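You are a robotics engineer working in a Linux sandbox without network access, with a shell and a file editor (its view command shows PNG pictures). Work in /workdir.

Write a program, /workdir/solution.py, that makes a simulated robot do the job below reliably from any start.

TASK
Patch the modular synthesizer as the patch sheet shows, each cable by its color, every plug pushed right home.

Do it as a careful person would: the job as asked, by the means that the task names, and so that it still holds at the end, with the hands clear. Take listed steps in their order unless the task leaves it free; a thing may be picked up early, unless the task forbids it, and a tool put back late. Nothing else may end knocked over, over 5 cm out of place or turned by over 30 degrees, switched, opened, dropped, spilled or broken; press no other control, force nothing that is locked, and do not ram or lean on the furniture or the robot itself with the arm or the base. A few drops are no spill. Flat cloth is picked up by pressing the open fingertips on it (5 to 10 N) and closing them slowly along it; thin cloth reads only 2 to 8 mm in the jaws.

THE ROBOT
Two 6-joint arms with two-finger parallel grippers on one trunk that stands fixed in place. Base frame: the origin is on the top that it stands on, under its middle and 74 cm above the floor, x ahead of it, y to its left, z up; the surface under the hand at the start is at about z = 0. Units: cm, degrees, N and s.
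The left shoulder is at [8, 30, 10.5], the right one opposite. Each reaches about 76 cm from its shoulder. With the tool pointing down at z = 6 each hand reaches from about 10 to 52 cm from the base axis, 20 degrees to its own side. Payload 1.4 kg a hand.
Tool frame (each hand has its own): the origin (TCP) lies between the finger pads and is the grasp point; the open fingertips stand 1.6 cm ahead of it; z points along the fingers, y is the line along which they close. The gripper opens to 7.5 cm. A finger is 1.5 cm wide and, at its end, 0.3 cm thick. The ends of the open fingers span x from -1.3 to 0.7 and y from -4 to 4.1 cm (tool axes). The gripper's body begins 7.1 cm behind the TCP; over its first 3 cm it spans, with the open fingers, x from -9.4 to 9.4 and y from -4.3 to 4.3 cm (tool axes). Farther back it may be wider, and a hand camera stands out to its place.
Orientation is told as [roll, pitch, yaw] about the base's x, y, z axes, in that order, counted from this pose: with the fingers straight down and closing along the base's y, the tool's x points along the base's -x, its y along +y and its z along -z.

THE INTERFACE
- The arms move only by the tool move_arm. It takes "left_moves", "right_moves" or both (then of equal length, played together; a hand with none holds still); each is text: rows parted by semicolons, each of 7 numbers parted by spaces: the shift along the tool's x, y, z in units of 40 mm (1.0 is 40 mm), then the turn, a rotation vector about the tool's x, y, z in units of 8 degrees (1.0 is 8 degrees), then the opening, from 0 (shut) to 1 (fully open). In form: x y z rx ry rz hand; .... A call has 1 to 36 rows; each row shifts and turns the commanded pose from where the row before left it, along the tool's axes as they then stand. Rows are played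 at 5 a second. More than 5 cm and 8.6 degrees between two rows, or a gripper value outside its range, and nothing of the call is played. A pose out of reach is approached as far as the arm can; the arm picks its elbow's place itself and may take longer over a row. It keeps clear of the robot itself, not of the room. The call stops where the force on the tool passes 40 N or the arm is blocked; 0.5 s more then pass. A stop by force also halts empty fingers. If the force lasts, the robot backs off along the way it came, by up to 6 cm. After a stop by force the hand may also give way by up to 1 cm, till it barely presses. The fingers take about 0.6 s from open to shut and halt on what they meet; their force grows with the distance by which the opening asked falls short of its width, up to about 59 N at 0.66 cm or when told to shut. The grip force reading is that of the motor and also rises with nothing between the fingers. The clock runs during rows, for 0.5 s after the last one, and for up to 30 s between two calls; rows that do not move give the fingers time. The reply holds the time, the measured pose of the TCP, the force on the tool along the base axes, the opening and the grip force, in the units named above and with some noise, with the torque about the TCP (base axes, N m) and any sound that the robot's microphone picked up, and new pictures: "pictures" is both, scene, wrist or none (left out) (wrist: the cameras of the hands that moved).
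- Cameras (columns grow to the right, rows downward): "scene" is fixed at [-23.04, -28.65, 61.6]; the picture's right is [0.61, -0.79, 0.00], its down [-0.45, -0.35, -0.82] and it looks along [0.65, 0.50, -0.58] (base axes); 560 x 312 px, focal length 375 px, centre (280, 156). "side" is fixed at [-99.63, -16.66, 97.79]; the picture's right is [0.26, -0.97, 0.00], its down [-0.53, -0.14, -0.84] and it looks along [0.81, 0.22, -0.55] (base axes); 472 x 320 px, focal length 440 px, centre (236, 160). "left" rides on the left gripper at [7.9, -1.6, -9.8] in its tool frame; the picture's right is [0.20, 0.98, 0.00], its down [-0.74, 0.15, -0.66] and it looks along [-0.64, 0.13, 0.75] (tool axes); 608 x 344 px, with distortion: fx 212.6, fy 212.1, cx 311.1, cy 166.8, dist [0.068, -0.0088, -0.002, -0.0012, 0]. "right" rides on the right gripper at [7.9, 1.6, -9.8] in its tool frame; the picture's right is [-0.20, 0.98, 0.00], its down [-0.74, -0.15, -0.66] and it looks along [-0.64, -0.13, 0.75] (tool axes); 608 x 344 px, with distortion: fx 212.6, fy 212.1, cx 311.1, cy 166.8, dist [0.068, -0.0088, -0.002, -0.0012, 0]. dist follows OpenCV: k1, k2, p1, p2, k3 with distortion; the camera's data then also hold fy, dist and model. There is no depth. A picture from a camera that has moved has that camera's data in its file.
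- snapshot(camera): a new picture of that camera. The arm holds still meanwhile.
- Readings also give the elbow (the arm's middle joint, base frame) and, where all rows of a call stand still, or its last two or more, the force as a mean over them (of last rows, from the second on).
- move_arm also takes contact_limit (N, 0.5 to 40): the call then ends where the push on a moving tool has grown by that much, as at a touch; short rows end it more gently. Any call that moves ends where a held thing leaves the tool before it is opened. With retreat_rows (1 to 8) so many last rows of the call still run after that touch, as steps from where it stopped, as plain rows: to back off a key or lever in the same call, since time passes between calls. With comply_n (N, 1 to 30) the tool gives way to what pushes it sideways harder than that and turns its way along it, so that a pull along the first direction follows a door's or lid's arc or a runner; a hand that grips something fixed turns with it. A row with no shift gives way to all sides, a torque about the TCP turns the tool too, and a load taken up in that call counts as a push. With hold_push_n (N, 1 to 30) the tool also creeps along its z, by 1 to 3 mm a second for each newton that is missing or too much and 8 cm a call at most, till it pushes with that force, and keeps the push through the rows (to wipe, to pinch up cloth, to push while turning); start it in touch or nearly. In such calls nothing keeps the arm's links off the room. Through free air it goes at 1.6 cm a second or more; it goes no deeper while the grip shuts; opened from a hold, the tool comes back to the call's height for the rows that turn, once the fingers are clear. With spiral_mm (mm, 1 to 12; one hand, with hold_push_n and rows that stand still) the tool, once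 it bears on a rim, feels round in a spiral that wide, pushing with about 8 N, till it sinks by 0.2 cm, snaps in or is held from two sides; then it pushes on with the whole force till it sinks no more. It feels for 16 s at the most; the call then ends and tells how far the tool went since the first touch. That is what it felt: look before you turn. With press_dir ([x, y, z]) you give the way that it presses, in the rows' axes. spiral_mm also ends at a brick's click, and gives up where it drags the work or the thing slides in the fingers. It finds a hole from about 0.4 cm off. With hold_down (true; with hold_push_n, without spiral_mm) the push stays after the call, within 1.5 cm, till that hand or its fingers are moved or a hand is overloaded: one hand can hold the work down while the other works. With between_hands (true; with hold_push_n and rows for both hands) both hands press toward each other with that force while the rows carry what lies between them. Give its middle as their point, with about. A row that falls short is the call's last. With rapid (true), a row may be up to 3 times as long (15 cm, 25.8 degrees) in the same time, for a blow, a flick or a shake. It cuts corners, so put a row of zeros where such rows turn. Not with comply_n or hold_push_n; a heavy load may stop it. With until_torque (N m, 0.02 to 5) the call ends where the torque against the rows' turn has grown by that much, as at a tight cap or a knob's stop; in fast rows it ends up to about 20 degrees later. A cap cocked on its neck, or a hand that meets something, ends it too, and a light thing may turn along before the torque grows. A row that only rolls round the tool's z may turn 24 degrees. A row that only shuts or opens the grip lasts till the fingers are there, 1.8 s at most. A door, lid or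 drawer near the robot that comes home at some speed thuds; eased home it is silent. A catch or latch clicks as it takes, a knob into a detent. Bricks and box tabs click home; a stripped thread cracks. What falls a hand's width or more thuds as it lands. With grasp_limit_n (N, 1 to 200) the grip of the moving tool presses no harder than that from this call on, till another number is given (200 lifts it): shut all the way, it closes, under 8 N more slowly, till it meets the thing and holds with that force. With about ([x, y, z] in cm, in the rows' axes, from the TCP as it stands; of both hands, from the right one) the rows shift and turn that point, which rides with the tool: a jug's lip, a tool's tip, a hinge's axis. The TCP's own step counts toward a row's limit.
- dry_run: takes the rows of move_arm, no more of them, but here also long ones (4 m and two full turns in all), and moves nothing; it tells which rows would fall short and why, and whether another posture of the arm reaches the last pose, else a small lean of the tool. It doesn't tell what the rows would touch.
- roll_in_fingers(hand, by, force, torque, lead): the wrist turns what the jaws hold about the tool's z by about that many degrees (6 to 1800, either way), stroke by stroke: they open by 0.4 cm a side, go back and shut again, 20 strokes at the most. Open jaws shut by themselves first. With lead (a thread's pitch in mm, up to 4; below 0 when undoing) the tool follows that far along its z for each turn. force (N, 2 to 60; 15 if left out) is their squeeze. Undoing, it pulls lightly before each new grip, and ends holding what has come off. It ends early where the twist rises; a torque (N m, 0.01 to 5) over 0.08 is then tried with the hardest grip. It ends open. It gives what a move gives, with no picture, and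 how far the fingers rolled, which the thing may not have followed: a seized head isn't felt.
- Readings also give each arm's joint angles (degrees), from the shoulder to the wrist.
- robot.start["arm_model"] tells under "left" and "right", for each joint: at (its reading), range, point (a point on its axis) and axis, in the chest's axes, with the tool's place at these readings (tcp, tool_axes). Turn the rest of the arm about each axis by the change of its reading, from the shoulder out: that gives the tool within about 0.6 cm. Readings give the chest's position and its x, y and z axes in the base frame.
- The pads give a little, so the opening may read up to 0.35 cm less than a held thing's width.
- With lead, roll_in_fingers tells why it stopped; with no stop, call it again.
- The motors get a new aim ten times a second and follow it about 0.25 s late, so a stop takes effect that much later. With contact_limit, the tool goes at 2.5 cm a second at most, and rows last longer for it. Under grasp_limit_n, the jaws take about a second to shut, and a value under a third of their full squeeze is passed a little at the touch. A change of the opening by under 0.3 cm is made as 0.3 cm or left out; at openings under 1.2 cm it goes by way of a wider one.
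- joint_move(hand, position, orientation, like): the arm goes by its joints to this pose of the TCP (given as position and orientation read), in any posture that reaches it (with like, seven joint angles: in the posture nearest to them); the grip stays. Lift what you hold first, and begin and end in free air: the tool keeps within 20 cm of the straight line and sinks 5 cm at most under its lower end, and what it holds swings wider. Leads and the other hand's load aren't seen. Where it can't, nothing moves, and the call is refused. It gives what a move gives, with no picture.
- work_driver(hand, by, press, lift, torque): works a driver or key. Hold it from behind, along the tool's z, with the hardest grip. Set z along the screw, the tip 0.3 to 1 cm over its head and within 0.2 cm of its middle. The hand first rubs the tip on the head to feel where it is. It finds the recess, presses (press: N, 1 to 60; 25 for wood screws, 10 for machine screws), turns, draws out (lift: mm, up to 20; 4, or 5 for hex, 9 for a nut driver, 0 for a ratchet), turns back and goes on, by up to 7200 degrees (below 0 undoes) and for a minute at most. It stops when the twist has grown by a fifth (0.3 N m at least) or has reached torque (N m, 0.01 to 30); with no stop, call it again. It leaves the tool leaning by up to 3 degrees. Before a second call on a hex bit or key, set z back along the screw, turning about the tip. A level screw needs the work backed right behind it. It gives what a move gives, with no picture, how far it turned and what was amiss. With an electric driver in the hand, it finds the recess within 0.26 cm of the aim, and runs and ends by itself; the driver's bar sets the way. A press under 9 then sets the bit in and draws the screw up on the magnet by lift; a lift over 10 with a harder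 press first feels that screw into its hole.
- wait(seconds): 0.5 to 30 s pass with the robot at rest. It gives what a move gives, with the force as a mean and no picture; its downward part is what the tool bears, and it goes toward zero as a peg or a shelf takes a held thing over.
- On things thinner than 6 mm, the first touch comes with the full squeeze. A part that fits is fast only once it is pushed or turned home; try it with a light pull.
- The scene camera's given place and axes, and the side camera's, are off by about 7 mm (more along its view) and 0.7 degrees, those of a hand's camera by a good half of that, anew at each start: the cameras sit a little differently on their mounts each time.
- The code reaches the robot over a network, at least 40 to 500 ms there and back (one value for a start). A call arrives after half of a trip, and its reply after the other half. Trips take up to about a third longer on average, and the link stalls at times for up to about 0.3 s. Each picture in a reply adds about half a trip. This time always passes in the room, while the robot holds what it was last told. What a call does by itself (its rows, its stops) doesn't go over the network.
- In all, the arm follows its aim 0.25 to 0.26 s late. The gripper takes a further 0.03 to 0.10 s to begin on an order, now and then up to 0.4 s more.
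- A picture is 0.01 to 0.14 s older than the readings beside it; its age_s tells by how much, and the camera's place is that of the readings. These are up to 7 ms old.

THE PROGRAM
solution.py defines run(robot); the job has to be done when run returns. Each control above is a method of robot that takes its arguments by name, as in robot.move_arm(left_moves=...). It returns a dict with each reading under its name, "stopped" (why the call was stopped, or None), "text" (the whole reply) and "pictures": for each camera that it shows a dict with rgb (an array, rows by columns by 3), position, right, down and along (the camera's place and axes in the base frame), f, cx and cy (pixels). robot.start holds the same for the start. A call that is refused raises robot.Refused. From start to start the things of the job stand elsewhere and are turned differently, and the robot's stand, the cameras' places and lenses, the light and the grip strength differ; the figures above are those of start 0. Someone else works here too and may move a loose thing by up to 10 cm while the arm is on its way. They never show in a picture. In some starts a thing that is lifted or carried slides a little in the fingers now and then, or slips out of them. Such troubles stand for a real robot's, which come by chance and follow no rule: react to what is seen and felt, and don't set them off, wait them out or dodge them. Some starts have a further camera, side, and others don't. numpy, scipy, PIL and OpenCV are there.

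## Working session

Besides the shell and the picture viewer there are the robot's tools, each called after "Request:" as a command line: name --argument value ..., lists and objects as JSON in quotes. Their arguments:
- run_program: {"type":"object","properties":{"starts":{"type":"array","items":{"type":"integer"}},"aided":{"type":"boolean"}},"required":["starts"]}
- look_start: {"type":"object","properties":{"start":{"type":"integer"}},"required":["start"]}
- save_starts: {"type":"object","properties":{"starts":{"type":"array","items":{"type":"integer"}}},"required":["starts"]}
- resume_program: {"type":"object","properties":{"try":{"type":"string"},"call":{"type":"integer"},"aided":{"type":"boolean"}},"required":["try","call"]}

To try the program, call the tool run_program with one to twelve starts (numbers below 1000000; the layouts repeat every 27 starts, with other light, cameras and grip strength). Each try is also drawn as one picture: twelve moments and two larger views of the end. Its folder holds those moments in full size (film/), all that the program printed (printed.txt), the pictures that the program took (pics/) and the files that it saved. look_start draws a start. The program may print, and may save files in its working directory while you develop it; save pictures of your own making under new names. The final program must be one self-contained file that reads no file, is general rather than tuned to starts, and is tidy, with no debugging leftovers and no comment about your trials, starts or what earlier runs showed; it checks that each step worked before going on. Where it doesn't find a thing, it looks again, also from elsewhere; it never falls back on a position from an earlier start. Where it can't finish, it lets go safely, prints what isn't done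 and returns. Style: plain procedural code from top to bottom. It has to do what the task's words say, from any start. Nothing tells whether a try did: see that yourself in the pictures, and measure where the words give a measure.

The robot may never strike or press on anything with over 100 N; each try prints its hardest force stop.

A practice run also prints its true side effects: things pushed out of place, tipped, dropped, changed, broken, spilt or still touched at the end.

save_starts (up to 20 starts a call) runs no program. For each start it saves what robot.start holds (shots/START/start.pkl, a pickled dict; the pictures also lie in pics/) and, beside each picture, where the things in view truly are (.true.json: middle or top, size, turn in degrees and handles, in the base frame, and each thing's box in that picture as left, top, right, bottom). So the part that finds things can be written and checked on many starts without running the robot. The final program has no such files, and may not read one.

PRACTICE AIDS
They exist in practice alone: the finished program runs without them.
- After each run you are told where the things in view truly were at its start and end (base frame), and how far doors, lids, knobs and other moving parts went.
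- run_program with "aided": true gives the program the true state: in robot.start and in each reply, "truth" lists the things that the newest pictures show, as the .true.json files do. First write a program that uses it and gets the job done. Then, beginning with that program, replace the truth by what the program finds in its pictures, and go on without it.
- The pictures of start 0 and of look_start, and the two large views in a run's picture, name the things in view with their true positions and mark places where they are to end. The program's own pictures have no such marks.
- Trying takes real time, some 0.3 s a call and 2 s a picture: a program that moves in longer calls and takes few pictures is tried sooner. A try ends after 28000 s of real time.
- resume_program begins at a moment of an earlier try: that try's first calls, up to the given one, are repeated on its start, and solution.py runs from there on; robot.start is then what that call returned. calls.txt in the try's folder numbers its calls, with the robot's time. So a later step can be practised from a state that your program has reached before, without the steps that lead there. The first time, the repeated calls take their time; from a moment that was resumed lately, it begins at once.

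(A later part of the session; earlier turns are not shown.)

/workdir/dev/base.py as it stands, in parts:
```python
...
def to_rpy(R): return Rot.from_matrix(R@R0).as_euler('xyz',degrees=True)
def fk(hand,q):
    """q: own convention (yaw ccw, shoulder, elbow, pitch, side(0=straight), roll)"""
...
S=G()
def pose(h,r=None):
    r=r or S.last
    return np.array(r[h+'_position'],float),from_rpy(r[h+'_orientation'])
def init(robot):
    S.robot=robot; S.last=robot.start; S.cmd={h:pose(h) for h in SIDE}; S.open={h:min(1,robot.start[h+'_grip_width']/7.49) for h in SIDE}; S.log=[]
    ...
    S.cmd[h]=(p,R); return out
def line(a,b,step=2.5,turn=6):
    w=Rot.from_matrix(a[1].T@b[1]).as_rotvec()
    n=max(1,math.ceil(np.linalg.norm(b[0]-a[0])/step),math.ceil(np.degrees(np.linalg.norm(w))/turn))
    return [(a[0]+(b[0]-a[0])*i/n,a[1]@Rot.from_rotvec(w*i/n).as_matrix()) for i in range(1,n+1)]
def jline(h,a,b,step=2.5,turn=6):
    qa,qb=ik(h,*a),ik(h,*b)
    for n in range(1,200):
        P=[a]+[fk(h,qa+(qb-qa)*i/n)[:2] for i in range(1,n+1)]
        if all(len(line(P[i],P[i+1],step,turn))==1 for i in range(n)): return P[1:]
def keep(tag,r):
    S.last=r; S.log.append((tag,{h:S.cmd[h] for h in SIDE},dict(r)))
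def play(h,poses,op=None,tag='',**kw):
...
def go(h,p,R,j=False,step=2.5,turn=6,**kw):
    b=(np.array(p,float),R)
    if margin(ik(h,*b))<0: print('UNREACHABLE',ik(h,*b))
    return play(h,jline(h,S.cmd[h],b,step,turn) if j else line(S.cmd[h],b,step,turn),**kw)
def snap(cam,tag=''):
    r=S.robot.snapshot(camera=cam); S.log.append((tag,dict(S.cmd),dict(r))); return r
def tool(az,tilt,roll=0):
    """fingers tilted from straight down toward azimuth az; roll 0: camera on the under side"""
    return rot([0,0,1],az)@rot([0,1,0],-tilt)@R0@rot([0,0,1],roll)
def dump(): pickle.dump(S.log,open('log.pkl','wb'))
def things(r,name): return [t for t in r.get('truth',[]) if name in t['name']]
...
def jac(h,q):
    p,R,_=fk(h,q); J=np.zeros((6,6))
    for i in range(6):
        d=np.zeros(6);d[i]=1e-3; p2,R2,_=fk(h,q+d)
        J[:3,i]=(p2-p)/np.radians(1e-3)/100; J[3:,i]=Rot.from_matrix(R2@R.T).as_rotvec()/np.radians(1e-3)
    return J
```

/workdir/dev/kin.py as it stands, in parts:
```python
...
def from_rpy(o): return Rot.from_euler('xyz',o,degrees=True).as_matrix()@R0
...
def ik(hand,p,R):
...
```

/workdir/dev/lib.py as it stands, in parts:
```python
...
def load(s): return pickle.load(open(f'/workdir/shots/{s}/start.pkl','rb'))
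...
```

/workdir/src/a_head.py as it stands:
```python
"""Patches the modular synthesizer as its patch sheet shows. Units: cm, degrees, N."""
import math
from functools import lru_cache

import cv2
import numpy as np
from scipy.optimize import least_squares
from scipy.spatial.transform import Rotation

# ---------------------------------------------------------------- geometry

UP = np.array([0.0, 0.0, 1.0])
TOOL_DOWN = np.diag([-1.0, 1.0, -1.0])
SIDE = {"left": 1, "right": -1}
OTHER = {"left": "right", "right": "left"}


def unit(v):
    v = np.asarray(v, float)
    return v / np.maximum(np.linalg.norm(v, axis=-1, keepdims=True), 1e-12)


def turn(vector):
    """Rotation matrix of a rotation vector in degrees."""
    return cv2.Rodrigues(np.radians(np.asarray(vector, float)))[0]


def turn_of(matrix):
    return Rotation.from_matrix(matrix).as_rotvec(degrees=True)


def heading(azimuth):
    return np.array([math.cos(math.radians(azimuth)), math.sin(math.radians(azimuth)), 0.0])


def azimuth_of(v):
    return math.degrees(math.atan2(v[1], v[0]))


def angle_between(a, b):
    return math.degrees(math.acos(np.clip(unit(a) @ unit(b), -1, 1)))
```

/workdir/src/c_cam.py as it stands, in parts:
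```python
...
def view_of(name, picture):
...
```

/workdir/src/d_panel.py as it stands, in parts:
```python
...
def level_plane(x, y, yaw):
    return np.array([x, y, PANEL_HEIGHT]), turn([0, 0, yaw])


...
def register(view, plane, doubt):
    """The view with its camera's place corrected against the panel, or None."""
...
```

View /workdir/view/m.png

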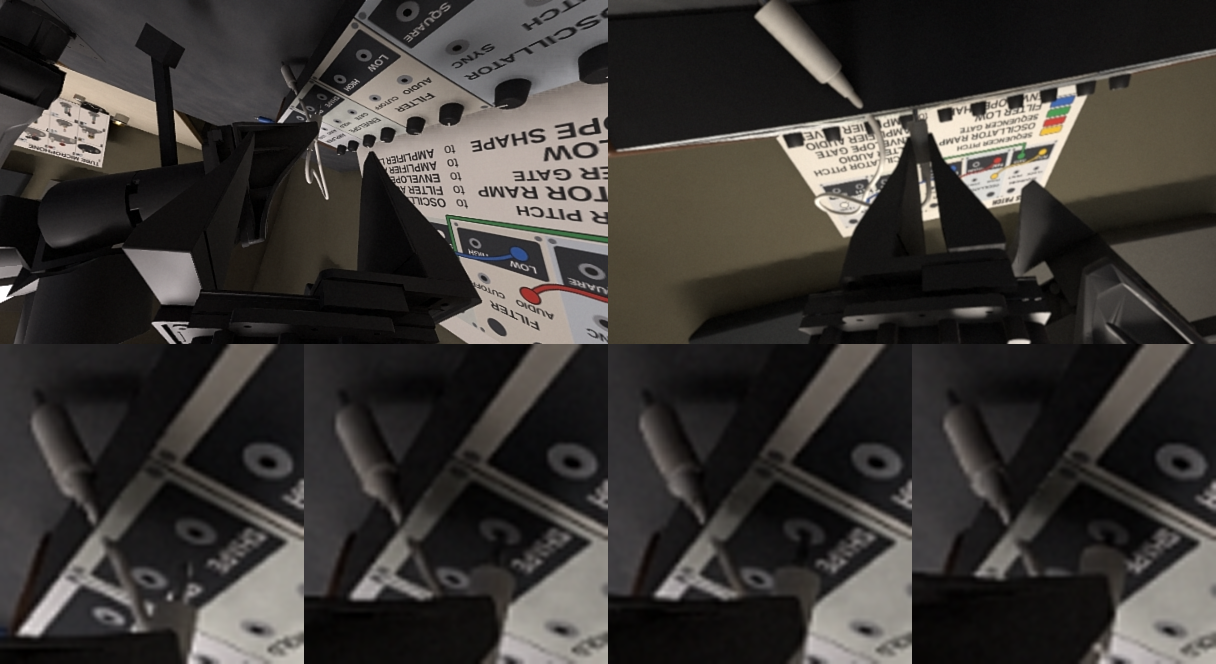

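```bash
cd /workdir/runs/009_start5/pics && python3 - <<'E'
import cv2,numpy as np
ims=[cv2.imread(f) for f in ('049_right.png','055_right.png','060_right.png','063_right.png')]
g=lambda i:(255*(i/255.)**0.6).astype(np.uint8)
cr=[g(cv2.resize(i[80:150,285:335],None,fx=6,fy=6,interpolation=cv2.INTER_CUBIC)) for i in ims]
ims=[cv2.imread(f) for f in ('051_left.png','057_left.png','062_left.png','068_left.png')]
c2=[g(cv2.resize(i[85:125,305:335],None,fx=10,fy=10,interpolation=cv2.INTER_CUBIC)) for i in ims]
cv2.imwrite('/workdir/view/m.png',np.vstack([np.hstack(cr),np.hstack(c2)]))
E
```

```text
(no output)
```

View /workdir/view/m.png

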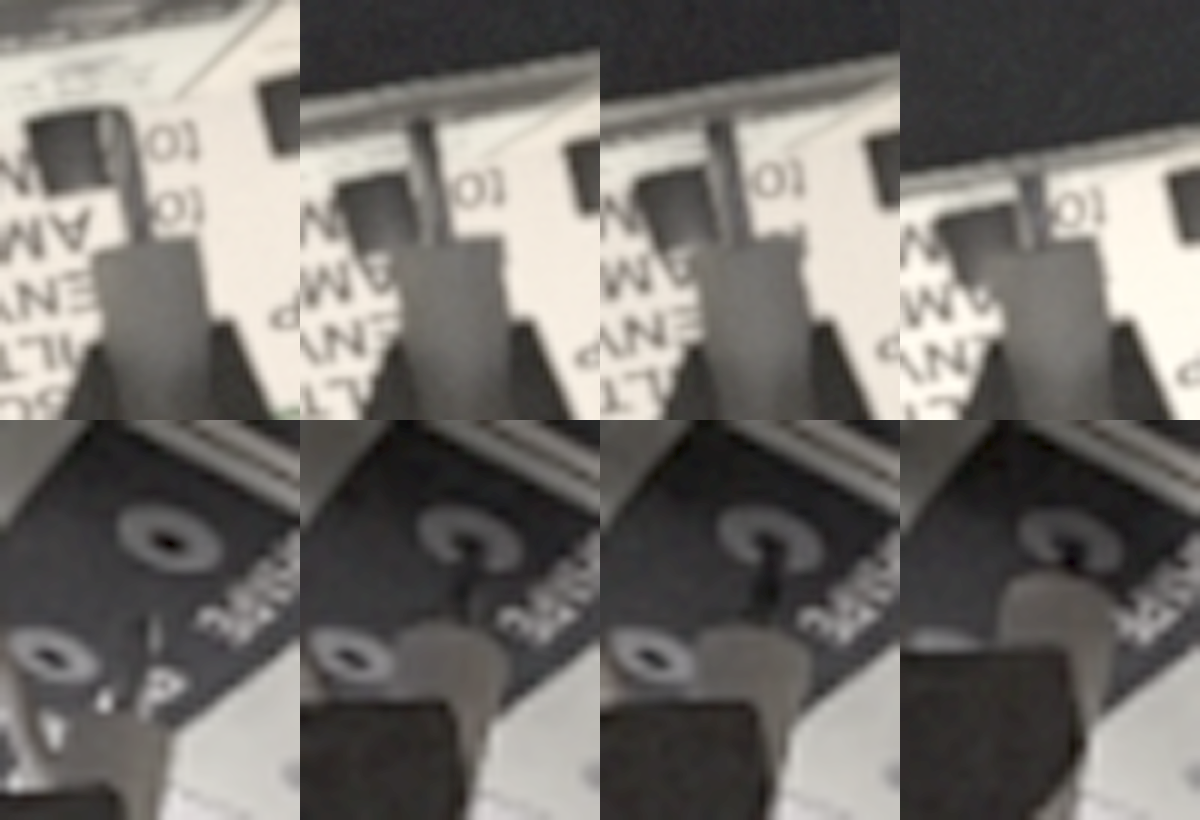

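```bash
cd /workdir/dev && cat > t6.py <<'E'
import pickle,sys
from kin import *
np.set_printoptions(suppress=True,linewidth=220,precision=2)
log=pickle.load(open(sys.argv[1],'rb'))
h='right'
for t,cmd,r in log:
    if 'right_position' not in r or not t: continue
    p=np.array(r[h+'_position']);R=from_rpy(r[h+'_orientation']); q=ik(h,p,R); qc=ik(h,*cmd[h])
    print(f'{t:6}',r['clock'],'q',q,'lag',q-qc,'dp',cmd[h][0]-p,'rot',round(np.degrees(Rot.from_matrix(R@cmd[h][1].T).magnitude()),1),r[h+'_contact_force'],r['stopped'])
print([r for t,c,r in log if t=='jm'][0]['text'])
print([r for t,c,r in log if t=='F20'][0]['text'])
E
python3 t6.py ../runs/009_start5/log.pkl
```

```text
obs    48.4 q [26.39 29.72 94.92 81.29 -6.59 13.27] lag [-0.05  0.08 -0.16  0.31 -0.37  0.2 ] dp [ 0.06 -0.08 -0.09] rot 0.5 [-4.4, -1.4, 0.5] None
down   49.4 q [26.08 32.96 94.64 80.81 -6.63 13.31] lag [ 0.13 -0.11  0.07  2.69 -0.63  0.68] dp [ 0.94  0.14 -0.75] rot 2.8 [-3.3, -1.1, -0.4] None
touch  51.8 q [26.05 34.06 94.6  78.08 -6.65 13.32] lag [ 0.1  -1.96 -2.68  5.63 -0.65  0.69] dp [ 0.23 -0.2  -2.61] rot 1.4 [0.0, -0.6, 0.4] stopped in row 8 (right hand): the force on the tool changed by as much as was asked; the commanded pose now lies on the row's line, as far along as the tool got
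shut   53.5 q [26.03 34.06 94.58 78.11 -6.64 13.3 ] lag [-0.02  0.   -0.03  0.03  0.01 -0.02] dp [-0.01  0.01 -0.01] rot 0.0 [-1.2, -0.4, 0.3] None
lift   55.3 q [26.39 17.14 95.35 79.98 -5.11 16.49] lag [-1.04  1.73  0.34 -1.06 -1.54 -0.59] dp [-0.29 -0.08  0.9 ] rot 2.0 [1.1, -0.3, 0.2] None
jm     56.8 q [ 40.27   9.04 112.82   7.92  22.62  17.46] lag [ 12.84  -6.37  17.81 -73.12  26.19   0.39] dp [-16.63 -11.67  -0.21] rot 65.8 [3.7, 2.6, 1.6] None
over   60.4 q [ 40.5    7.64 114.25   3.71  25.82  16.76] lag [-0.06  0.08  0.42  0.18 -0.01 -0.15] dp [0.15 0.2  0.41] rot 0.8 [-0.3, 0.1, -0.4] None
servo  65.3 q [ 39.51  10.61 119.11  -5.31  24.69  15.55] lag [-0.12 -0.41  0.76 -0.59 -0.39 -0.78] dp [0.12 0.16 0.05] rot 0.7 [-0.6, 0.0, -0.5] None
servo  70.1 q [ 39.55  10.66 119.95  -6.06  24.76  15.73] lag [-0.12 -0.54  0.8  -0.37 -0.34 -0.62] dp [0.18 0.21 0.04] rot 0.6 [-0.3, -0.4, -0.5] None
servo  74.9 q [ 39.55  10.94 119.77  -6.68  24.52  15.36] lag [-0.3  -0.46  0.87 -1.11 -0.73 -1.11] dp [ 0.    0.16 -0.04] rot 1.0 [-0.9, 0.3, -0.2] None
dz     76.5 q [ 39.55  11.16 119.87  -6.92  24.44  15.24] lag [-0.3  -1.83 -0.41  0.64 -0.81 -1.23] dp [-0.14  0.01 -1.46] rot 1.5 [-0.6, -0.8, 1.8] None
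dz     77.6 q [ 39.6   11.37 120.46  -7.55  24.65  15.34] lag [-0.26 -1.92 -0.22  0.71 -0.61 -1.13] dp [-0.07  0.09 -1.39] rot 1.4 [0.4, -0.7, 2.3] None
dz     78.8 q [ 39.53  11.9  120.67  -8.33  24.49  15.28] lag [-0.33 -1.69 -0.4   0.62 -0.76 -1.19] dp [-0.17  0.03 -1.35] rot 1.4 [0.2, 0.5, 2.0] None
dz     79.9 q [ 39.5   12.14 121.01  -9.14  24.49  15.28] lag [-0.36 -1.76 -0.45  0.5  -0.76 -1.19] dp [-0.24  0.01 -1.46] rot 1.6 [-0.3, -1.4, 2.0] None
F3     82.2 q [ 39.53  12.11 121.06  -9.04  24.54  15.19] lag [-0.13 -2.41 -1.22 -2.52  0.02 -1.16] dp [-1.31 -0.84 -3.31] rot 5.7 [-2.7, 0.1, 8.2] None
F6     83.9 q [ 39.52  12.18 121.19  -9.23  24.55  15.08] lag [-0.15 -3.33 -1.97 -5.45  0.61 -1.27] dp [-2.55 -1.63 -5.21] rot 10.3 [-2.2, -1.0, 10.9] None
F10    85.7 q [ 39.51  12.19 121.74 -10.11  24.63  14.95] lag [-0.15 -4.67 -2.61 -9.94  1.46 -1.4 ] dp [-4.34 -2.8  -7.55] rot 16.8 [-4.4, -1.4, 15.3] None
F15    87.9 q [ 39.47  12.78 122.29 -10.44  24.33  14.73] lag [ -0.2   -5.8   -3.58 -14.72   2.13  -1.62] dp [-6.61 -4.38 -9.56] rot 23.6 [-2.9, -0.6, 16.9] None
F20    90.2 q [ 39.59  12.62 122.44 -11.56  24.67  15.26] lag [ -0.07  -8.39  -5.62 -18.85   3.43  -1.08] dp [ -9.5   -6.48 -12.8 ] rot 32.6 [1.3, 0.2, 0.5] stopped in row 4 (right hand): the arm was blocked; the commanded pose is now the measured one
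F25    92.0 q [ 39.55  12.66 122.35 -11.33  24.54  15.07] lag [ -0.11  -9.5   -6.68 -24.2    4.28  -1.28] dp [-12.21  -8.35 -14.2 ] rot 40.1 [-2.2, -1.4, 5.1] None
F30    93.7 q [ 39.53  12.9  121.47  -9.36  24.47  15.02] lag [ -0.13 -10.91  -8.98 -26.84   5.17  -1.33] dp [-14.97 -10.29 -15.39] rot 46.5 [-5.2, -2.8, 10.1] None
F15    96.0 q [ 39.57  12.59 121.91 -10.82  24.53  15.23] lag [ -0.09  -6.66  -4.62 -13.72   2.33  -1.12] dp [ -6.89  -4.69 -10.61] rot 24.7 [-1.3, 1.5, 0.8] None
F0     97.8 q [ 39.9    3.16 122.78 -28.26  26.97  13.99] lag [  0.24  -9.62   1.78 -19.14   1.87  -2.36] dp [ -2.28  -1.3  -12.99] rot 26.1 [0.9, -0.8, -2.3] None
open   99.6 q [ 39.98   3.22 122.7  -28.8   27.22  13.72] lag [  0.32  -9.56   1.69 -19.68   2.12  -2.63] dp [ -2.35  -1.33 -13.22] rot 26.6 [1.0, -0.7, -1.9] None
back   101.3 q [ 47.93 -12.47 133.32 -28.9   34.54  13.91] lag [  1.78  -9.13   5.55 -31.14   4.16  -6.72] dp [ -1.87  -1.69 -12.66] rot 31.8 [2.8, 1.8, -0.2] None
back   104.0 q [ 42.87 -13.88  96.69  56.36  10.42  20.02] lag [  3.92 -24.55  17.35 -24.17   7.19   1.34] dp [-0.35 -0.52 -6.27] rot 32.1 [-0.9, 0.0, -2.5] None
clock: 56.8
left_position: [43.84, 2.74, 15.29]
left_orientation: [-7.8, -43.2, -73.4]
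left_contact_force: [0.2, 0.1, 0.8]
left_torque: [0.0, 0.01, 0.01]
left_grip_width: 7.47
left_grip_force: 0.1
left_joint angles: [26.6, 26.4, 0.0, 71.0, 55.7, 54.1, -41.0]
left_elbow: [18.31, 23.81, 34.12]
right_position: [43.92, -4.66, 10.63]
right_orientation: [-0.4, -53.8, 12.3]
right_contact_force: [3.7, 2.6, 1.6]
right_torque: [0.0, 0.12, 0.02]
right_grip_width: 1.05
right_grip_force: 59.3
right_joint angles: [40.3, 9.1, 0.0, 112.8, 7.9, 112.7, 17.5]
right_elbow: [10.71, -25.99, 36.59]
chest position: [-0.02, -0.02, 10.5]
chest axes: [[1.0, 0.0, 0.0], [0.0, 1.0, 0.0], [0.0, 0.0, 1.0]]
clock: 90.2
left_position: [43.79, 2.76, 15.25]
left_orientation: [-7.9, -43.1, -73.3]
left_contact_force: [1.2, -1.1, 0.0]
left_torque: [0.02, -0.02, 0.02]
left_grip_width: 7.47
left_grip_force: 0.2
left_joint angles: [26.6, 26.4, 0.0, 71.1, 55.7, 54.1, -41.0]
left_elbow: [18.3, 23.8, 34.19]
right_position: [45.32, -5.12, 6.93]
right_orientation: [-0.3, -59.9, 11.1]
right_contact_force: [1.3, 0.2, 0.5]
right_torque: [-0.01, -0.04, -0.03]
right_grip_width: 1.05
right_grip_force: 59.4
right_joint angles: [39.6, 12.6, 0.0, 122.4, -11.5, 114.6, 15.2]
right_elbow: [11.98, -24.98, 36.29]
right joints allow a turn about the tool's z of: [100.0, -130.0]
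chest position: [-0.02, -0.02, 10.5]
chest axes: [[1.0, 0.0, 0.0], [0.0, 1.0, 0.0], [0.0, 0.0, 1.0]]
stops so far: 1
stopped in row 4 (right hand): the arm was blocked; the commanded pose is now the measured one
```

```bash
cd /workdir && cat > dev/e7.py <<'E'
K=np.array([80,80,80,10,10,10.])
def held(r): return max(things(r,'white plug'),key=lambda t:t['centre'][2])
def brief(r): t=held(r); return t['centre'],t['yaw'],t['tilt'], [l for l in r['text'].split('\n') if not l.startswith(('left','right','chest','clock'))]
def goq(h,q,n=1,**k):
    q0=ik(h,*S.cmd[h]); return play(h,[fk(h,q0+(q-q0)*i/n)[:2] for i in range(1,n+1)],**k)
def run(robot):
    init(robot)
    np.set_printoptions(suppress=True,precision=2,linewidth=200)
    L,Rt='left','right'
    log=pickle.load(open('/workdir/runs/009_start5/log.pkl','rb'))
    S.cmd[Rt]=[c for t,c,r in log if t=='F15'][0][Rt]; S.open[Rt]=0
    p0,R0_=pose(Rt); tip=p0+[0.3,0.2,-2.0]
    def push(F,w,n=3):
        Rw=Rot.from_rotvec(w,degrees=True).as_matrix()
        q1=ik(Rt,tip+Rw@(p0-tip)-[0,0,p0[2]-pose(Rt)[0][2]],Rw@R0_)
        r=goq(Rt,q1+np.degrees(jac(Rt,q1).T@[0,0,-F,0,0,0]/K),n=n,tag=f'F{F}',pictures='wrist')
        print('F',F,w,brief(r),pose(Rt)[0]-p0,Rot.from_matrix(pose(Rt)[1]@R0_.T).as_rotvec(degrees=True),r['right_contact_force'],r['stopped'])
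        return r
    for w in ([0,0,0],[4,0,0],[0,4,0],[-4,0,0],[0,-4,0],[7,0,0],[0,7,0],[-7,0,0],[0,-7,0],[0,0,0]):
        r=push(14,w)
        if r['stopped']: return
    snap(L)
    push(0,[0,0,0],6)
    r=play(Rt,[S.cmd[Rt]]*3,op=0.35,pictures='wrist',tag='open'); print(brief(r))
    snap(L)
    dump()
E
cat dev/base.py dev/e7.py > solution.py
```

```text
(no output)
```

Request:
resume_program --try "009_start5" --call 47 --aided true

```text
start 5: the program ran to its end; ended at 90 s after 1 calls; force stops 0; side effects: md white b is still touched; picture: runs/010_start5/film.png
truly, at the start (base frame, cm): yellow patch cable middle [31.2, 25.2, 0.3]; yellow plug middle [20.1, 22.3, 0.6], turned -58.0 degrees; yellow plug middle [22.1, 19.1, 0.6], turned -58.0 degrees; red patch cable middle [36.6, 43.5, 0.3]; red plug middle [25.3, 43.8, 0.6], turned -82.0 degrees; red plug middle [25.8, 40.0, 0.6], turned -82.0 degrees; green patch cable middle [46.0, 23.5, 0.3]; green plug middle [33.6, 24.9, 0.6], turned -95.0 degrees; green plug middle [33.3, 21.1, 0.6], turned -95.0 degrees; blue patch cable middle [52.5, -29.5, 0.3]; blue plug middle [41.4, -32.0, 0.6], turned -67.0 degrees; blue plug middle [42.9, -35.5, 0.6], turned -67.0 degrees; white patch cable middle [36.1, -17.3, 0.3]; white plug middle [25.7, -12.7, 0.6], turned -80.0 degrees; white plug middle [26.4, -16.4, 0.6], turned -80.0 degrees; modular synthesizer middle [49.9, 1.1, 3.2], turned -91.0 degrees
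truly, at the end (base frame, cm): yellow patch cable middle [31.2, 25.2, 0.3]; yellow plug middle [20.1, 22.3, 0.6], turned -58.0 degrees; yellow plug middle [22.1, 19.1, 0.6], turned -58.0 degrees; red patch cable middle [36.6, 43.5, 0.3]; red plug middle [25.3, 43.8, 0.6], turned -82.0 degrees; red plug middle [25.8, 40.0, 0.6], turned -82.0 degrees; green patch cable middle [46.0, 23.5, 0.3]; green plug middle [33.6, 24.9, 0.6], turned -95.0 degrees; green plug middle [33.3, 21.1, 0.6], turned -95.0 degrees; blue patch cable middle [52.5, -29.5, 0.3]; blue plug middle [41.4, -32.0, 0.6], turned -67.0 degrees; blue plug middle [42.9, -35.5, 0.6], turned -67.0 degrees; white patch cable middle [49.0, -9.5, 10.6]; white plug middle [41.8, -8.8, 2.0], turned -63.0 degrees; white plug middle [45.7, -4.5, 6.9], turned -82.0 degrees; modular synthesizer middle [49.9, 1.1, 3.2], turned -91.0 degrees
F 14 [0, 0, 0] ([45.7, -4.5, 6.9], -82.0, 6, ['stops so far: 1', 'stopped in row 3 (right hand): the arm was blocked; the commanded pose is now the measured one']) [0.17 0.19 0.41] [ 0.96 -0.82 -0.41] [-3.1, -1.0, 2.0] stopped in row 3 (right hand): the arm was blocked; the commanded pose is now the measured one
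```

```bash
cd /workdir && cat > dev/e8.py <<'E'
K=np.array([80,80,80,10,10,10.])
def goq(h,q,n=1,**k):
    q0=ik(h,*S.cmd[h]); return play(h,[fk(h,q0+(q-q0)*i/n)[:2] for i in range(1,n+1)],**k)
def run(robot):
    init(robot)
    np.set_printoptions(suppress=True,precision=1,linewidth=200)
    h='right'
    for rr,tilt in ((46,15),(30,40),(46,40)):
        az=-22; P=np.array([6+rr*math.cos(math.radians(az)),-30+rr*math.sin(math.radians(az)),0]); R=tool(az,tilt)
        r=robot.joint_move(hand=h,position=list(P+[0,0,6]),orientation=list(to_rpy(R))); keep('jm',r); S.cmd[h]=(P+[0,0,6],R)
        go(h,P+[0,0,4],R,op=0); r=go(h,P+[0,0,0],R,step=0.5)
        q0=ik(h,*pose(h)); J=jac(h,q0)
        for F in (6,9,12,15,18,21,24,27,30):
            qc=q0+np.degrees(J.T@[0,0,-F,0,0,0]/K)
            r=goq(h,qc,n=2)
            if not r['stopped']: p,R2=pose(h); r=goq(h,qc,n=7)
            q=ik(h,p,R2)
            print(rr,tilt,F,'z',p[2],'lag',q-qc,'dp',round(np.linalg.norm(S.cmd[h][0]-p),1),'rot',round(np.degrees(Rot.from_matrix(R2@S.cmd[h][1].T).magnitude()),1),r[h+'_contact_force'][2],(r['stopped'] or '')[:50])
            if r['stopped']: S.cmd[h]=pose(h); break
        goq(h,q0,n=5); go(h,P+[0,0,6],R)
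E
cat dev/base.py dev/e8.py > solution.py
```

```text
(no output)
```

Request:
run_program --starts '[5]'

```text
start 5: the program ran to its end; ended at 99 s after 58 calls; force stops 0; side effects: none; picture: runs/011_start5/film.png
truly, at the start (base frame, cm): yellow patch cable middle [31.2, 25.2, 0.3]; yellow plug middle [20.1, 22.3, 0.6], turned -58.0 degrees; yellow plug middle [22.1, 19.1, 0.6], turned -58.0 degrees; red patch cable middle [36.6, 43.5, 0.3]; red plug middle [25.3, 43.8, 0.6], turned -82.0 degrees; red plug middle [25.8, 40.0, 0.6], turned -82.0 degrees; green patch cable middle [46.0, 23.5, 0.3]; green plug middle [33.6, 24.9, 0.6], turned -95.0 degrees; green plug middle [33.3, 21.1, 0.6], turned -95.0 degrees; blue patch cable middle [52.5, -29.5, 0.3]; blue plug middle [41.4, -32.0, 0.6], turned -67.0 degrees; blue plug middle [42.9, -35.5, 0.6], turned -67.0 degrees; white patch cable middle [36.1, -17.3, 0.3]; white plug middle [25.7, -12.7, 0.6], turned -80.0 degrees; white plug middle [26.4, -16.4, 0.6], turned -80.0 degrees; modular synthesizer middle [49.9, 1.1, 3.2], turned -91.0 degrees
truly, at the end (base frame, cm): yellow patch cable middle [31.2, 25.2, 0.3]; yellow plug middle [20.1, 22.3, 0.6], turned -58.0 degrees; yellow plug middle [22.1, 19.1, 0.6], turned -58.0 degrees; red patch cable middle [36.6, 43.5, 0.3]; red plug middle [25.3, 43.8, 0.6], turned -82.0 degrees; red plug middle [25.8, 40.0, 0.6], turned -82.0 degrees; green patch cable middle [46.0, 23.5, 0.3]; green plug middle [33.6, 24.9, 0.6], turned -95.0 degrees; green plug middle [33.3, 21.1, 0.6], turned -95.0 degrees; blue patch cable middle [52.5, -29.5, 0.3]; blue plug middle [41.4, -32.0, 0.6], turned -67.0 degrees; blue plug middle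 [42.9, -35.5, 0.6], turned -67.0 degrees; white patch cable middle [36.1, -17.3, 0.3]; white plug middle [25.7, -12.7, 0.6], turned -80.0 degrees; white plug middle [26.4, -16.4, 0.6], turned -80.0 degrees; modular synthesizer middle [49.9, 1.1, 3.2], turned -91.0 degrees
46 15 6 z 1.43 lag [-0.1 -1.7 -1.1 -1.1  0.   0.1] dp 2.2 rot 3.9 5.2 
46 15 9 z 1.4 lag [-0.1 -2.6 -1.7 -1.4 -0.   0.1] dp 3.4 rot 5.7 8.9 
46 15 12 z 1.37 lag [-0.1 -3.5 -2.3 -1.7 -0.   0.1] dp 4.5 rot 7.5 12.6 
46 15 15 z 1.34 lag [-0.1 -4.4 -2.9 -2.  -0.   0.1] dp 5.6 rot 9.4 15.4 
46 15 18 z 1.3 lag [-0.1 -5.3 -3.4 -2.4 -0.1  0.1] dp 6.7 rot 11.2 17.4 
46 15 21 z 1.26 lag [-0.1 -6.3 -3.9 -2.8 -0.2  0.2] dp 7.8 rot 13.0 20.7 
46 15 24 z 1.22 lag [-0.2 -7.2 -4.5 -3.2 -0.2  0.2] dp 8.8 rot 14.9 22.6 
46 15 27 z 1.04 lag [-0.1 -8.1 -4.7 -3.6 -0.1  0.2] dp 9.7 rot 16.4 25.8 
46 15 30 z 0.62 lag [-0.1 -8.5 -5.3 -3.8 -0.1  0.2] dp 10.3 rot 17.6 26.6 
30 40 6 z 0.83 lag [-0.1 -1.1 -1.5 -3.8 -0.   0.2] dp 3.3 rot 6.4 5.5 
30 40 9 z 0.8 lag [-0.1 -1.8 -2.2 -5.8  0.   0.3] dp 5.0 rot 9.7 7.6 
30 40 12 z 0.75 lag [-0.  -2.3 -2.9 -7.8 -0.   0.3] dp 6.6 rot 13.0 11.5 
30 40 15 z 0.69 lag [-0.2 -3.  -3.6 -9.4 -0.1  0.3] dp 8.1 rot 15.9 13.7 
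30 40 18 z 0.52 lag [ -0.   -3.3  -4.2 -11.5  -0.1   0.4] dp 9.5 rot 19.0 15.1 
30 40 21 z 0.19 lag [ -0.1  -3.5  -4.6 -13.5  -0.2   0.4] dp 10.8 rot 21.7 16.7 
30 40 24 z 0.09 lag [ -0.1  -4.1  -5.2 -15.6  -0.2   0.5] dp 12.3 rot 24.8 5.0 stopped in row 7 (right hand): the arm was blocked
46 40 6 z 0.84 lag [-0.1 -1.6 -1.4 -4.1 -0.   0.1] dp 3.9 rot 7.1 4.6 
46 40 9 z 0.79 lag [-0.  -2.6 -2.  -6.1  0.   0.1] dp 5.8 rot 10.7 8.3 
46 40 12 z 0.74 lag [-0.  -3.5 -2.9 -7.9  0.   0.2] dp 7.7 rot 14.2 11.2 
46 40 15 z 0.65 lag [-0.  -4.4 -3.5 -9.8 -0.   0.2] dp 9.5 rot 17.7 14.1 
46 40 18 z 0.57 lag [ -0.   -5.3  -4.2 -11.8   0.1   0.3] dp 11.4 rot 21.3 17.6 
46 40 21 z 0.57 lag [ -0.   -6.3  -4.9 -13.9   0.1   0.3] dp 13.3 rot 25.1 4.0 stopped in row 2 (right hand): the arm was blocked
```

```bash
cd /workdir && sed -i 's/r=push(14,w)/r=push(11,w)/' dev/e7.py && sed -i 's/    for w in (\[0,0,0\],\[4,0,0\]/    push(11,[0,0,0],1)\n    for w in ([0,0,0],[4,0,0]/' dev/e7.py && cat dev/base.py dev/e7.py > solution.py
```

```text
(no output)
```

Request:
resume_program --try "009_start5" --call 47 --aided true

```text
start 5: the program ran to its end; ended at 95 s after 4 calls; force stops 0; side effects: md white b is still touched; picture: runs/012_start5/film.png
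truly, at the start (base frame, cm): yellow patch cable middle [31.2, 25.2, 0.3]; yellow plug middle [20.1, 22.3, 0.6], turned -58.0 degrees; yellow plug middle [22.1, 19.1, 0.6], turned -58.0 degrees; red patch cable middle [36.6, 43.5, 0.3]; red plug middle [25.3, 43.8, 0.6], turned -82.0 degrees; red plug middle [25.8, 40.0, 0.6], turned -82.0 degrees; green patch cable middle [46.0, 23.5, 0.3]; green plug middle [33.6, 24.9, 0.6], turned -95.0 degrees; green plug middle [33.3, 21.1, 0.6], turned -95.0 degrees; blue patch cable middle [52.5, -29.5, 0.3]; blue plug middle [41.4, -32.0, 0.6], turned -67.0 degrees; blue plug middle [42.9, -35.5, 0.6], turned -67.0 degrees; white patch cable middle [36.1, -17.3, 0.3]; white plug middle [25.7, -12.7, 0.6], turned -80.0 degrees; white plug middle [26.4, -16.4, 0.6], turned -80.0 degrees; modular synthesizer middle [49.9, 1.1, 3.2], turned -91.0 degrees
truly, at the end (base frame, cm): yellow patch cable middle [31.2, 25.2, 0.3]; yellow plug middle [20.1, 22.3, 0.6], turned -58.0 degrees; yellow plug middle [22.1, 19.1, 0.6], turned -58.0 degrees; red patch cable middle [36.6, 43.5, 0.3]; red plug middle [25.3, 43.8, 0.6], turned -82.0 degrees; red plug middle [25.8, 40.0, 0.6], turned -82.0 degrees; green patch cable middle [46.0, 23.5, 0.3]; green plug middle [33.6, 24.9, 0.6], turned -95.0 degrees; green plug middle [33.3, 21.1, 0.6], turned -95.0 degrees; blue patch cable middle [52.5, -29.5, 0.3]; blue plug middle [41.4, -32.0, 0.6], turned -67.0 degrees; blue plug middle [42.9, -35.5, 0.6], turned -67.0 degrees; white patch cable middle [49.0, -9.5, 10.6]; white plug middle [41.8, -8.8, 2.0], turned -63.0 degrees; white plug middle [45.7, -4.5, 6.8], turned -82.0 degrees; modular synthesizer middle [49.9, 1.1, 3.2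], turned -91.0 degrees
F 11 [0, 0, 0] ([45.7, -4.5, 6.9], -81.0, 6, []) [0.04 0.06 0.12] [ 0.26 -0.45  0.16] [1.4, 2.4, 9.1] None
F 11 [0, 0, 0] ([45.7, -4.5, 6.9], -81.0, 6, []) [0.04 0.06 0.11] [ 0.11 -0.49  0.3 ] [-0.6, 1.9, 10.3] None
F 11 [4, 0, 0] ([45.7, -4.6, 6.8], -80.0, 5, []) [ 0.05 -0.01  0.06] [ 2.11 -0.89  1.09] [-0.1, 2.1, 11.1] None
F 11 [0, 4, 0] ([45.7, -4.5, 6.8], -82.0, 5, ['stops so far: 1', 'stopped in row 3 (right hand): the arm was blocked; the commanded pose is now the measured one']) [0.13 0.14 0.45] [0.59 1.98 1.01] [-2.3, -1.6, 2.6] stopped in row 3 (right hand): the arm was blocked; the commanded pose is now the measured one
```

```bash
cd /workdir && python3 - <<'E'
s=open('dev/e7.py').read()
a=s.index("    push(11,[0,0,0],1)"); b=s.index("    snap(L)")
s=s[:a]+"""    push(8,[0,0,0],2)
    for F,w in ((5,[4,0,0]),(5,[7,0,0]),(8,[7,0,0]),(8,[7,3,0]),(8,[7,-3,0]),(8,[7,0,0]),(11,[7,0,0]),(13,[7,0,0]),(15,[7,0,0])):
        r=push(F,w,2)
        if r['stopped']: return
"""+s[b:]
s=s.replace("push(0,[0,0,0],6)","push(0,[6,0,0],6)")
open('dev/e7.py','w').write(s)
E
cat dev/base.py dev/e7.py > solution.py
```

```text
(no output)
```

Request:
resume_program --try "009_start5" --call 47 --aided true

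```text
start 5: the program ran to its end; ended at 100 s after 8 calls; force stops 0; side effects: md white b is still touched; picture: runs/013_start5/film.png
truly, at the start (base frame, cm): yellow patch cable middle [31.2, 25.2, 0.3]; yellow plug middle [20.1, 22.3, 0.6], turned -58.0 degrees; yellow plug middle [22.1, 19.1, 0.6], turned -58.0 degrees; red patch cable middle [36.6, 43.5, 0.3]; red plug middle [25.3, 43.8, 0.6], turned -82.0 degrees; red plug middle [25.8, 40.0, 0.6], turned -82.0 degrees; green patch cable middle [46.0, 23.5, 0.3]; green plug middle [33.6, 24.9, 0.6], turned -95.0 degrees; green plug middle [33.3, 21.1, 0.6], turned -95.0 degrees; blue patch cable middle [52.5, -29.5, 0.3]; blue plug middle [41.4, -32.0, 0.6], turned -67.0 degrees; blue plug middle [42.9, -35.5, 0.6], turned -67.0 degrees; white patch cable middle [36.1, -17.3, 0.3]; white plug middle [25.7, -12.7, 0.6], turned -80.0 degrees; white plug middle [26.4, -16.4, 0.6], turned -80.0 degrees; modular synthesizer middle [49.9, 1.1, 3.2], turned -91.0 degrees
truly, at the end (base frame, cm): yellow patch cable middle [31.2, 25.2, 0.3]; yellow plug middle [20.1, 22.3, 0.6], turned -58.0 degrees; yellow plug middle [22.1, 19.1, 0.6], turned -58.0 degrees; red patch cable middle [36.6, 43.5, 0.3]; red plug middle [25.3, 43.8, 0.6], turned -82.0 degrees; red plug middle [25.8, 40.0, 0.6], turned -82.0 degrees; green patch cable middle [46.0, 23.5, 0.3]; green plug middle [33.6, 24.9, 0.6], turned -95.0 degrees; green plug middle [33.3, 21.1, 0.6], turned -95.0 degrees; blue patch cable middle [52.5, -29.5, 0.3]; blue plug middle [41.4, -32.0, 0.6], turned -67.0 degrees; blue plug middle [42.9, -35.5, 0.6], turned -67.0 degrees; white patch cable middle [48.8, -10.1,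 10.3]; white plug middle [41.8, -8.8, 2.0], turned -62.0 degrees; white plug middle [45.6, -4.7, 6.8], turned -80.0 degrees; modular synthesizer middle [49.9, 1.1, 3.2], turned -91.0 degrees
F 8 [0, 0, 0] ([45.7, -4.5, 6.9], -81.0, 6, []) [0.12 0.13 0.25] [ 0.57 -0.69  0.09] [0.6, 2.3, 7.5] None
F 5 [4, 0, 0] ([45.7, -4.6, 6.8], -80.0, 5, []) [0.14 0.07 0.28] [ 2.6  -0.8   0.95] [1.6, 2.5, 4.1] None
F 5 [7, 0, 0] ([45.7, -4.7, 6.8], -80.0, 5, []) [ 0.15 -0.05  0.25] [ 4.86 -0.9   1.34] [1.1, 2.6, 4.6] None
F 8 [7, 0, 0] ([45.7, -4.7, 6.8], -80.0, 5, []) [ 0.14 -0.08  0.18] [ 4.9  -0.79  1.43] [0.6, 2.4, 6.6] None
F 8 [7, 3, 0] ([45.7, -4.7, 6.8], -80.0, 6, []) [ 0.12 -0.13  0.17] [4.98 0.55 2.01] [-3.8, -0.9, 8.1] None
F 8 [7, -3, 0] ([45.6, -4.8, 6.8], -80.0, 5, []) [-0.08 -0.08  0.11] [ 6.76 -2.43  2.04] [-0.5, 0.8, 9.3] None
F 8 [7, 0, 0] ([45.6, -4.7, 6.8], -80.0, 5, []) [-0.02 -0.19  0.08] [ 6.33 -1.47  1.69] [0.5, 0.8, 4.4] None
F 11 [7, 0, 0] ([45.6, -4.7, 6.8], -80.0, 5, ['stops so far: 1', 'stopped in row 2 (right hand): the arm was blocked; the commanded pose is now the measured one']) [ 0.04 -0.1   0.28] [ 6.73 -1.75  1.6 ] [-3.8, -1.2, 1.5] stopped in row 2 (right hand): the arm was blocked; the commanded pose is now the measured one
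```

```bash
cd /workdir && cat > dev/e9.py <<'E'
K=np.array([80,80,80,10,10,10.])
PLANE=level_plane(49.9,1.1,-91)
def held(r): return max(things(r,'white plug'),key=lambda t:t['centre'][2])
def brief(r): t=held(r); return t['centre'],t['yaw'],t['tilt'], [l for l in r['text'].split('\n') if not l.startswith(('left','right','chest','clock'))]
def goq(h,q,n=1,**k):
    q0=ik(h,*S.cmd[h]); return play(h,[fk(h,q0+(q-q0)*i/n)[:2] for i in range(1,n+1)],**k)
DD=np.array([.15,.3,-.3,.5,.4,.5])*1.5
def dither(h,q,**k): return play(h,[fk(h,q+DD*a)[:2] for a in (0,-4,-4,3.4,3.4,-2.8,-2.8,2.3,2.3,-1.9,-1.9,1.5,1.5,-1.2,-1.2,0)],**k)
def true_pose(h,r):
    v=view_of(h,r['pictures'][h]); f=register(v,PLANE,(2,6)); p,R=pose(h,r)
    if not f: print('no reg'); return None
    dR=f['R']@v['R'].T; return f['p']+dR@(p-v['p']),dR@R
def servo(h,p,R,n=2):
    for i in range(n):
        r=dither(h,ik(h,*S.cmd[h]),pictures='wrist',tag='servo'); pt,Rt=true_pose(h,r); pr,Rr=pose(h)
        print('servo',pt-p,turn_of(Rt@R.T),brief(r))
        go(h,pr+p-pt,R@Rt.T@Rr)
def run(robot):
    init(robot)
    np.set_printoptions(suppress=True,precision=2,linewidth=200)
    L,h='left','right'
    log=pickle.load(open('/workdir/runs/009_start5/log.pkl','rb'))
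    S.cmd[h]=[c for t,c,r in log if t=='F15'][0][h]; S.open[h]=0
    q=ik(h,*pose(h)); goq(h,q+(ik(h,*S.cmd[h])-q)*0.65,1); goq(h,q,5)
    r=play(h,[S.cmd[h]]*3,op=0.4,pictures='wrist',tag='open'); print(brief(r))
    p,R=S.cmd[h]
    go(h,p-R[:,2]*4+[0,0,1],R)
    P=np.array(held(r)['centre'])+[0,0,1.4]; R=tool(25,18)
    go(h,P-R[:,2]*4,R,j=True)
    servo(h,P-R[:,2]*4,R)
    go(h,S.cmd[h][0]+R[:,2]*4,S.cmd[h][1],step=1)
    servo(h,P,R)
    r=dither(h,ik(h,*S.cmd[h]),pictures='wrist',tag='servo'); snap(L)
    r=play(h,[S.cmd[h]]*4,op=0,pictures='wrist',tag='shut'); print(brief(r)); snap(L)
    p0,R0_=pose(h); tip=p0+[0,0,-3.2]
    def push(F,w,n=3):
        Rw=Rot.from_rotvec(w,degrees=True).as_matrix()
        q1=ik(h,tip+Rw@(p0-tip)-[0,0,p0[2]-pose(h)[0][2]],Rw@R0_)
        r=goq(h,q1+np.degrees(jac(h,q1).T@[0,0,-F,0,0,0]/K),n=n,tag=f'F{F}',pictures='wrist')
        print('F',F,w,brief(r),pose(h)[0]-p0,turn_of(pose(h)[1]@R0_.T),r['right_contact_force'],r['stopped'])
        return r
    for F in (4,8,12,16,20,24):
        if push(F,[0,0,0])['stopped']: return dump()
    for w in ([4,0,0],[0,4,0],[-4,0,0],[0,-4,0],[0,0,0]):
        if push(20,w)['stopped']: return dump()
    push(27,[0,0,0]); snap(L)
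    push(0,[0,0,0],6)
    r=play(h,[S.cmd[h]]*3,op=0.35,pictures='wrist',tag='open'); print(brief(r))
    snap(L)
    dump()
E
cat src/a_head.py src/c_cam.py src/d_panel.py dev/base.py dev/e9.py | sed 's/^def unit(v): v=np.asarray.*//' > solution.py; sed -i 's/step=2.5,turn=6/step=2.5,trn=6/; s/\/turn))/\/trn))/; s/step,turn)/step,trn)/g' solution.py; grep -n "trn" solution.py | head -20
```

```text
295:def line(a,b,step=2.5,trn=6):
297:    n=max(1,math.ceil(np.linalg.norm(b[0]-a[0])/step),math.ceil(np.degrees(np.linalg.norm(w))/trn))
299:def jline(h,a,b,step=2.5,trn=6):
303:        if all(len(line(P[i],P[i+1],step,trn))==1 for i in range(n)): return P[1:]
317:def go(h,p,R,j=False,step=2.5,trn=6,**kw):
320:    return play(h,jline(h,S.cmd[h],b,step,trn) if j else line(S.cmd[h],b,step,trn),**kw)
```

Request:
resume_program --try "009_start5" --call 47 --aided true

```text
start 5: the program ran to its end; ended at 141 s after 34 calls; force stops 0; side effects: none; picture: runs/014_start5/film.png
truly, at the start (base frame, cm): yellow patch cable middle [31.2, 25.2, 0.3]; yellow plug middle [20.1, 22.3, 0.6], turned -58.0 degrees; yellow plug middle [22.1, 19.1, 0.6], turned -58.0 degrees; red patch cable middle [36.6, 43.5, 0.3]; red plug middle [25.3, 43.8, 0.6], turned -82.0 degrees; red plug middle [25.8, 40.0, 0.6], turned -82.0 degrees; green patch cable middle [46.0, 23.5, 0.3]; green plug middle [33.6, 24.9, 0.6], turned -95.0 degrees; green plug middle [33.3, 21.1, 0.6], turned -95.0 degrees; blue patch cable middle [52.5, -29.5, 0.3]; blue plug middle [41.4, -32.0, 0.6], turned -67.0 degrees; blue plug middle [42.9, -35.5, 0.6], turned -67.0 degrees; white patch cable middle [36.1, -17.3, 0.3]; white plug middle [25.7, -12.7, 0.6], turned -80.0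 degrees; white plug middle [26.4, -16.4, 0.6], turned -80.0 degrees; modular synthesizer middle [49.9, 1.1, 3.2], turned -91.0 degrees
truly, at the end (base frame, cm): yellow patch cable middle [31.2, 25.2, 0.3]; yellow plug middle [20.1, 22.3, 0.6], turned -58.0 degrees; yellow plug middle [22.1, 19.1, 0.6], turned -58.0 degrees; red patch cable middle [36.6, 43.5, 0.3]; red plug middle [25.3, 43.8, 0.6], turned -82.0 degrees; red plug middle [25.8, 40.0, 0.6], turned -82.0 degrees; green patch cable middle [46.0, 23.5, 0.3]; green plug middle [33.6, 24.9, 0.6], turned -95.0 degrees; green plug middle [33.3, 21.1, 0.6], turned -95.0 degrees; blue patch cable middle [52.5, -29.5, 0.3]; blue plug middle [41.4, -32.0, 0.6], turned -67.0 degrees; blue plug middle [42.9, -35.5, 0.6], turned -67.0 degrees; white patch cable middle [48.3, -2.0, 5.6]; white plug middle [40.8, -8.1, 1.6], turned -9.0 degrees; white plug middle [42.7, -4.9, 2.4], turned -40.0 degrees; modular synthesizer middle [49.9, 1.1, 3.2], turned -91.0 degrees
([45.6, -4.5, 6.9], -81.0, 4, [])
servo [-0.28  0.2   1.12] [ 0.58 -4.15  1.71] ([45.6, -4.5, 6.9], -79.0, 4, [])
servo [-0.04 -0.22  0.39] [-0.21 -0.65  0.92] ([45.6, -4.5, 6.9], -79.0, 4, [])
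servo [ 0.12 -0.07  1.39] [ 1.32 -1.86  1.87] ([45.7, -4.5, 6.9], -76.0, 5, [])
servo [ 0.12 -0.08  1.24] [ 1.27 -1.8   1.84] ([45.7, -4.5, 6.9], -75.0, 5, [])
([45.6, -4.5, 6.9], -69.0, 4, [])
F 4 [0, 0, 0] ([45.6, -4.5, 6.9], -69.0, 4, []) [ 0.   -0.07  0.  ] [-0.13  0.05 -0.03] [2.5, 3.4, 4.5] None
F 8 [0, 0, 0] ([45.6, -4.5, 6.9], -69.0, 4, []) [ 0.   -0.07  0.  ] [-0.09 -0.04 -0.03] [3.7, 1.9, 5.4] None
F 12 [0, 0, 0] ([45.6, -4.5, 6.9], -69.0, 4, []) [ 0.   -0.07  0.  ] [-0.09 -0.04 -0.03] [4.1, 1.9, 4.0] None
F 16 [0, 0, 0] ([45.6, -4.5, 6.9], -69.0, 4, []) [ 0.   -0.07  0.  ] [-0.09 -0.04 -0.03] [3.7, 2.4, 3.4] None
F 20 [0, 0, 0] ([45.6, -4.5, 6.9], -69.0, 4, []) [ 0.   -0.07 -0.01] [-0.09 -0.04 -0.03] [2.7, 2.2, 4.2] None
F 24 [0, 0, 0] ([45.6, -4.5, 6.9], -69.0, 4, []) [ 0.   -0.07 -0.01] [-0.09 -0.04  0.07] [2.6, 1.8, 2.8] None
F 20 [4, 0, 0] ([45.6, -4.6, 6.8], -68.0, 2, []) [ 0.   -0.32 -0.04] [ 2.15 -1.19  0.07] [5.3, 3.8, 3.7] None
F 20 [0, 4, 0] ([45.7, -4.5, 6.8], -69.0, 6, []) [ 0.27 -0.1   0.07] [-0.13  2.49  0.18] [-7.5, -4.4, -7.0] None
F 20 [-4, 0, 0] ([45.6, -4.4, 6.8], -69.0, 5, []) [-0.03  0.17  0.07] [-2.87  0.81  0.56] [4.6, 1.6, 2.5] None
F 20 [0, -4, 0] ([45.4, -4.5, 6.8], -69.0, 2, []) [-0.36 -0.06 -0.04] [-0.24 -3.58  0.39] [6.1, 4.2, 4.2] None
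F 20 [0, 0, 0] ([45.5, -4.5, 6.8], -69.0, 2, []) [-0.1  -0.12 -0.02] [-0.66 -2.11  0.21] [-5.7, -3.1, -5.8] None
F 27 [0, 0, 0] ([45.5, -4.5, 6.8], -69.0, 2, []) [-0.08 -0.12 -0.05] [-0.93 -1.57  0.21] [-5.3, -3.6, 1.5] None
F 0 [0, 0, 0] ([46.9, -3.4, 13.7], -69.0, 10, []) [1.07 0.67 6.62] [  6.   -11.2    0.04] [0.5, 0.8, -1.3] None
([42.7, -4.9, 2.4], -40.0, 20, [])
```

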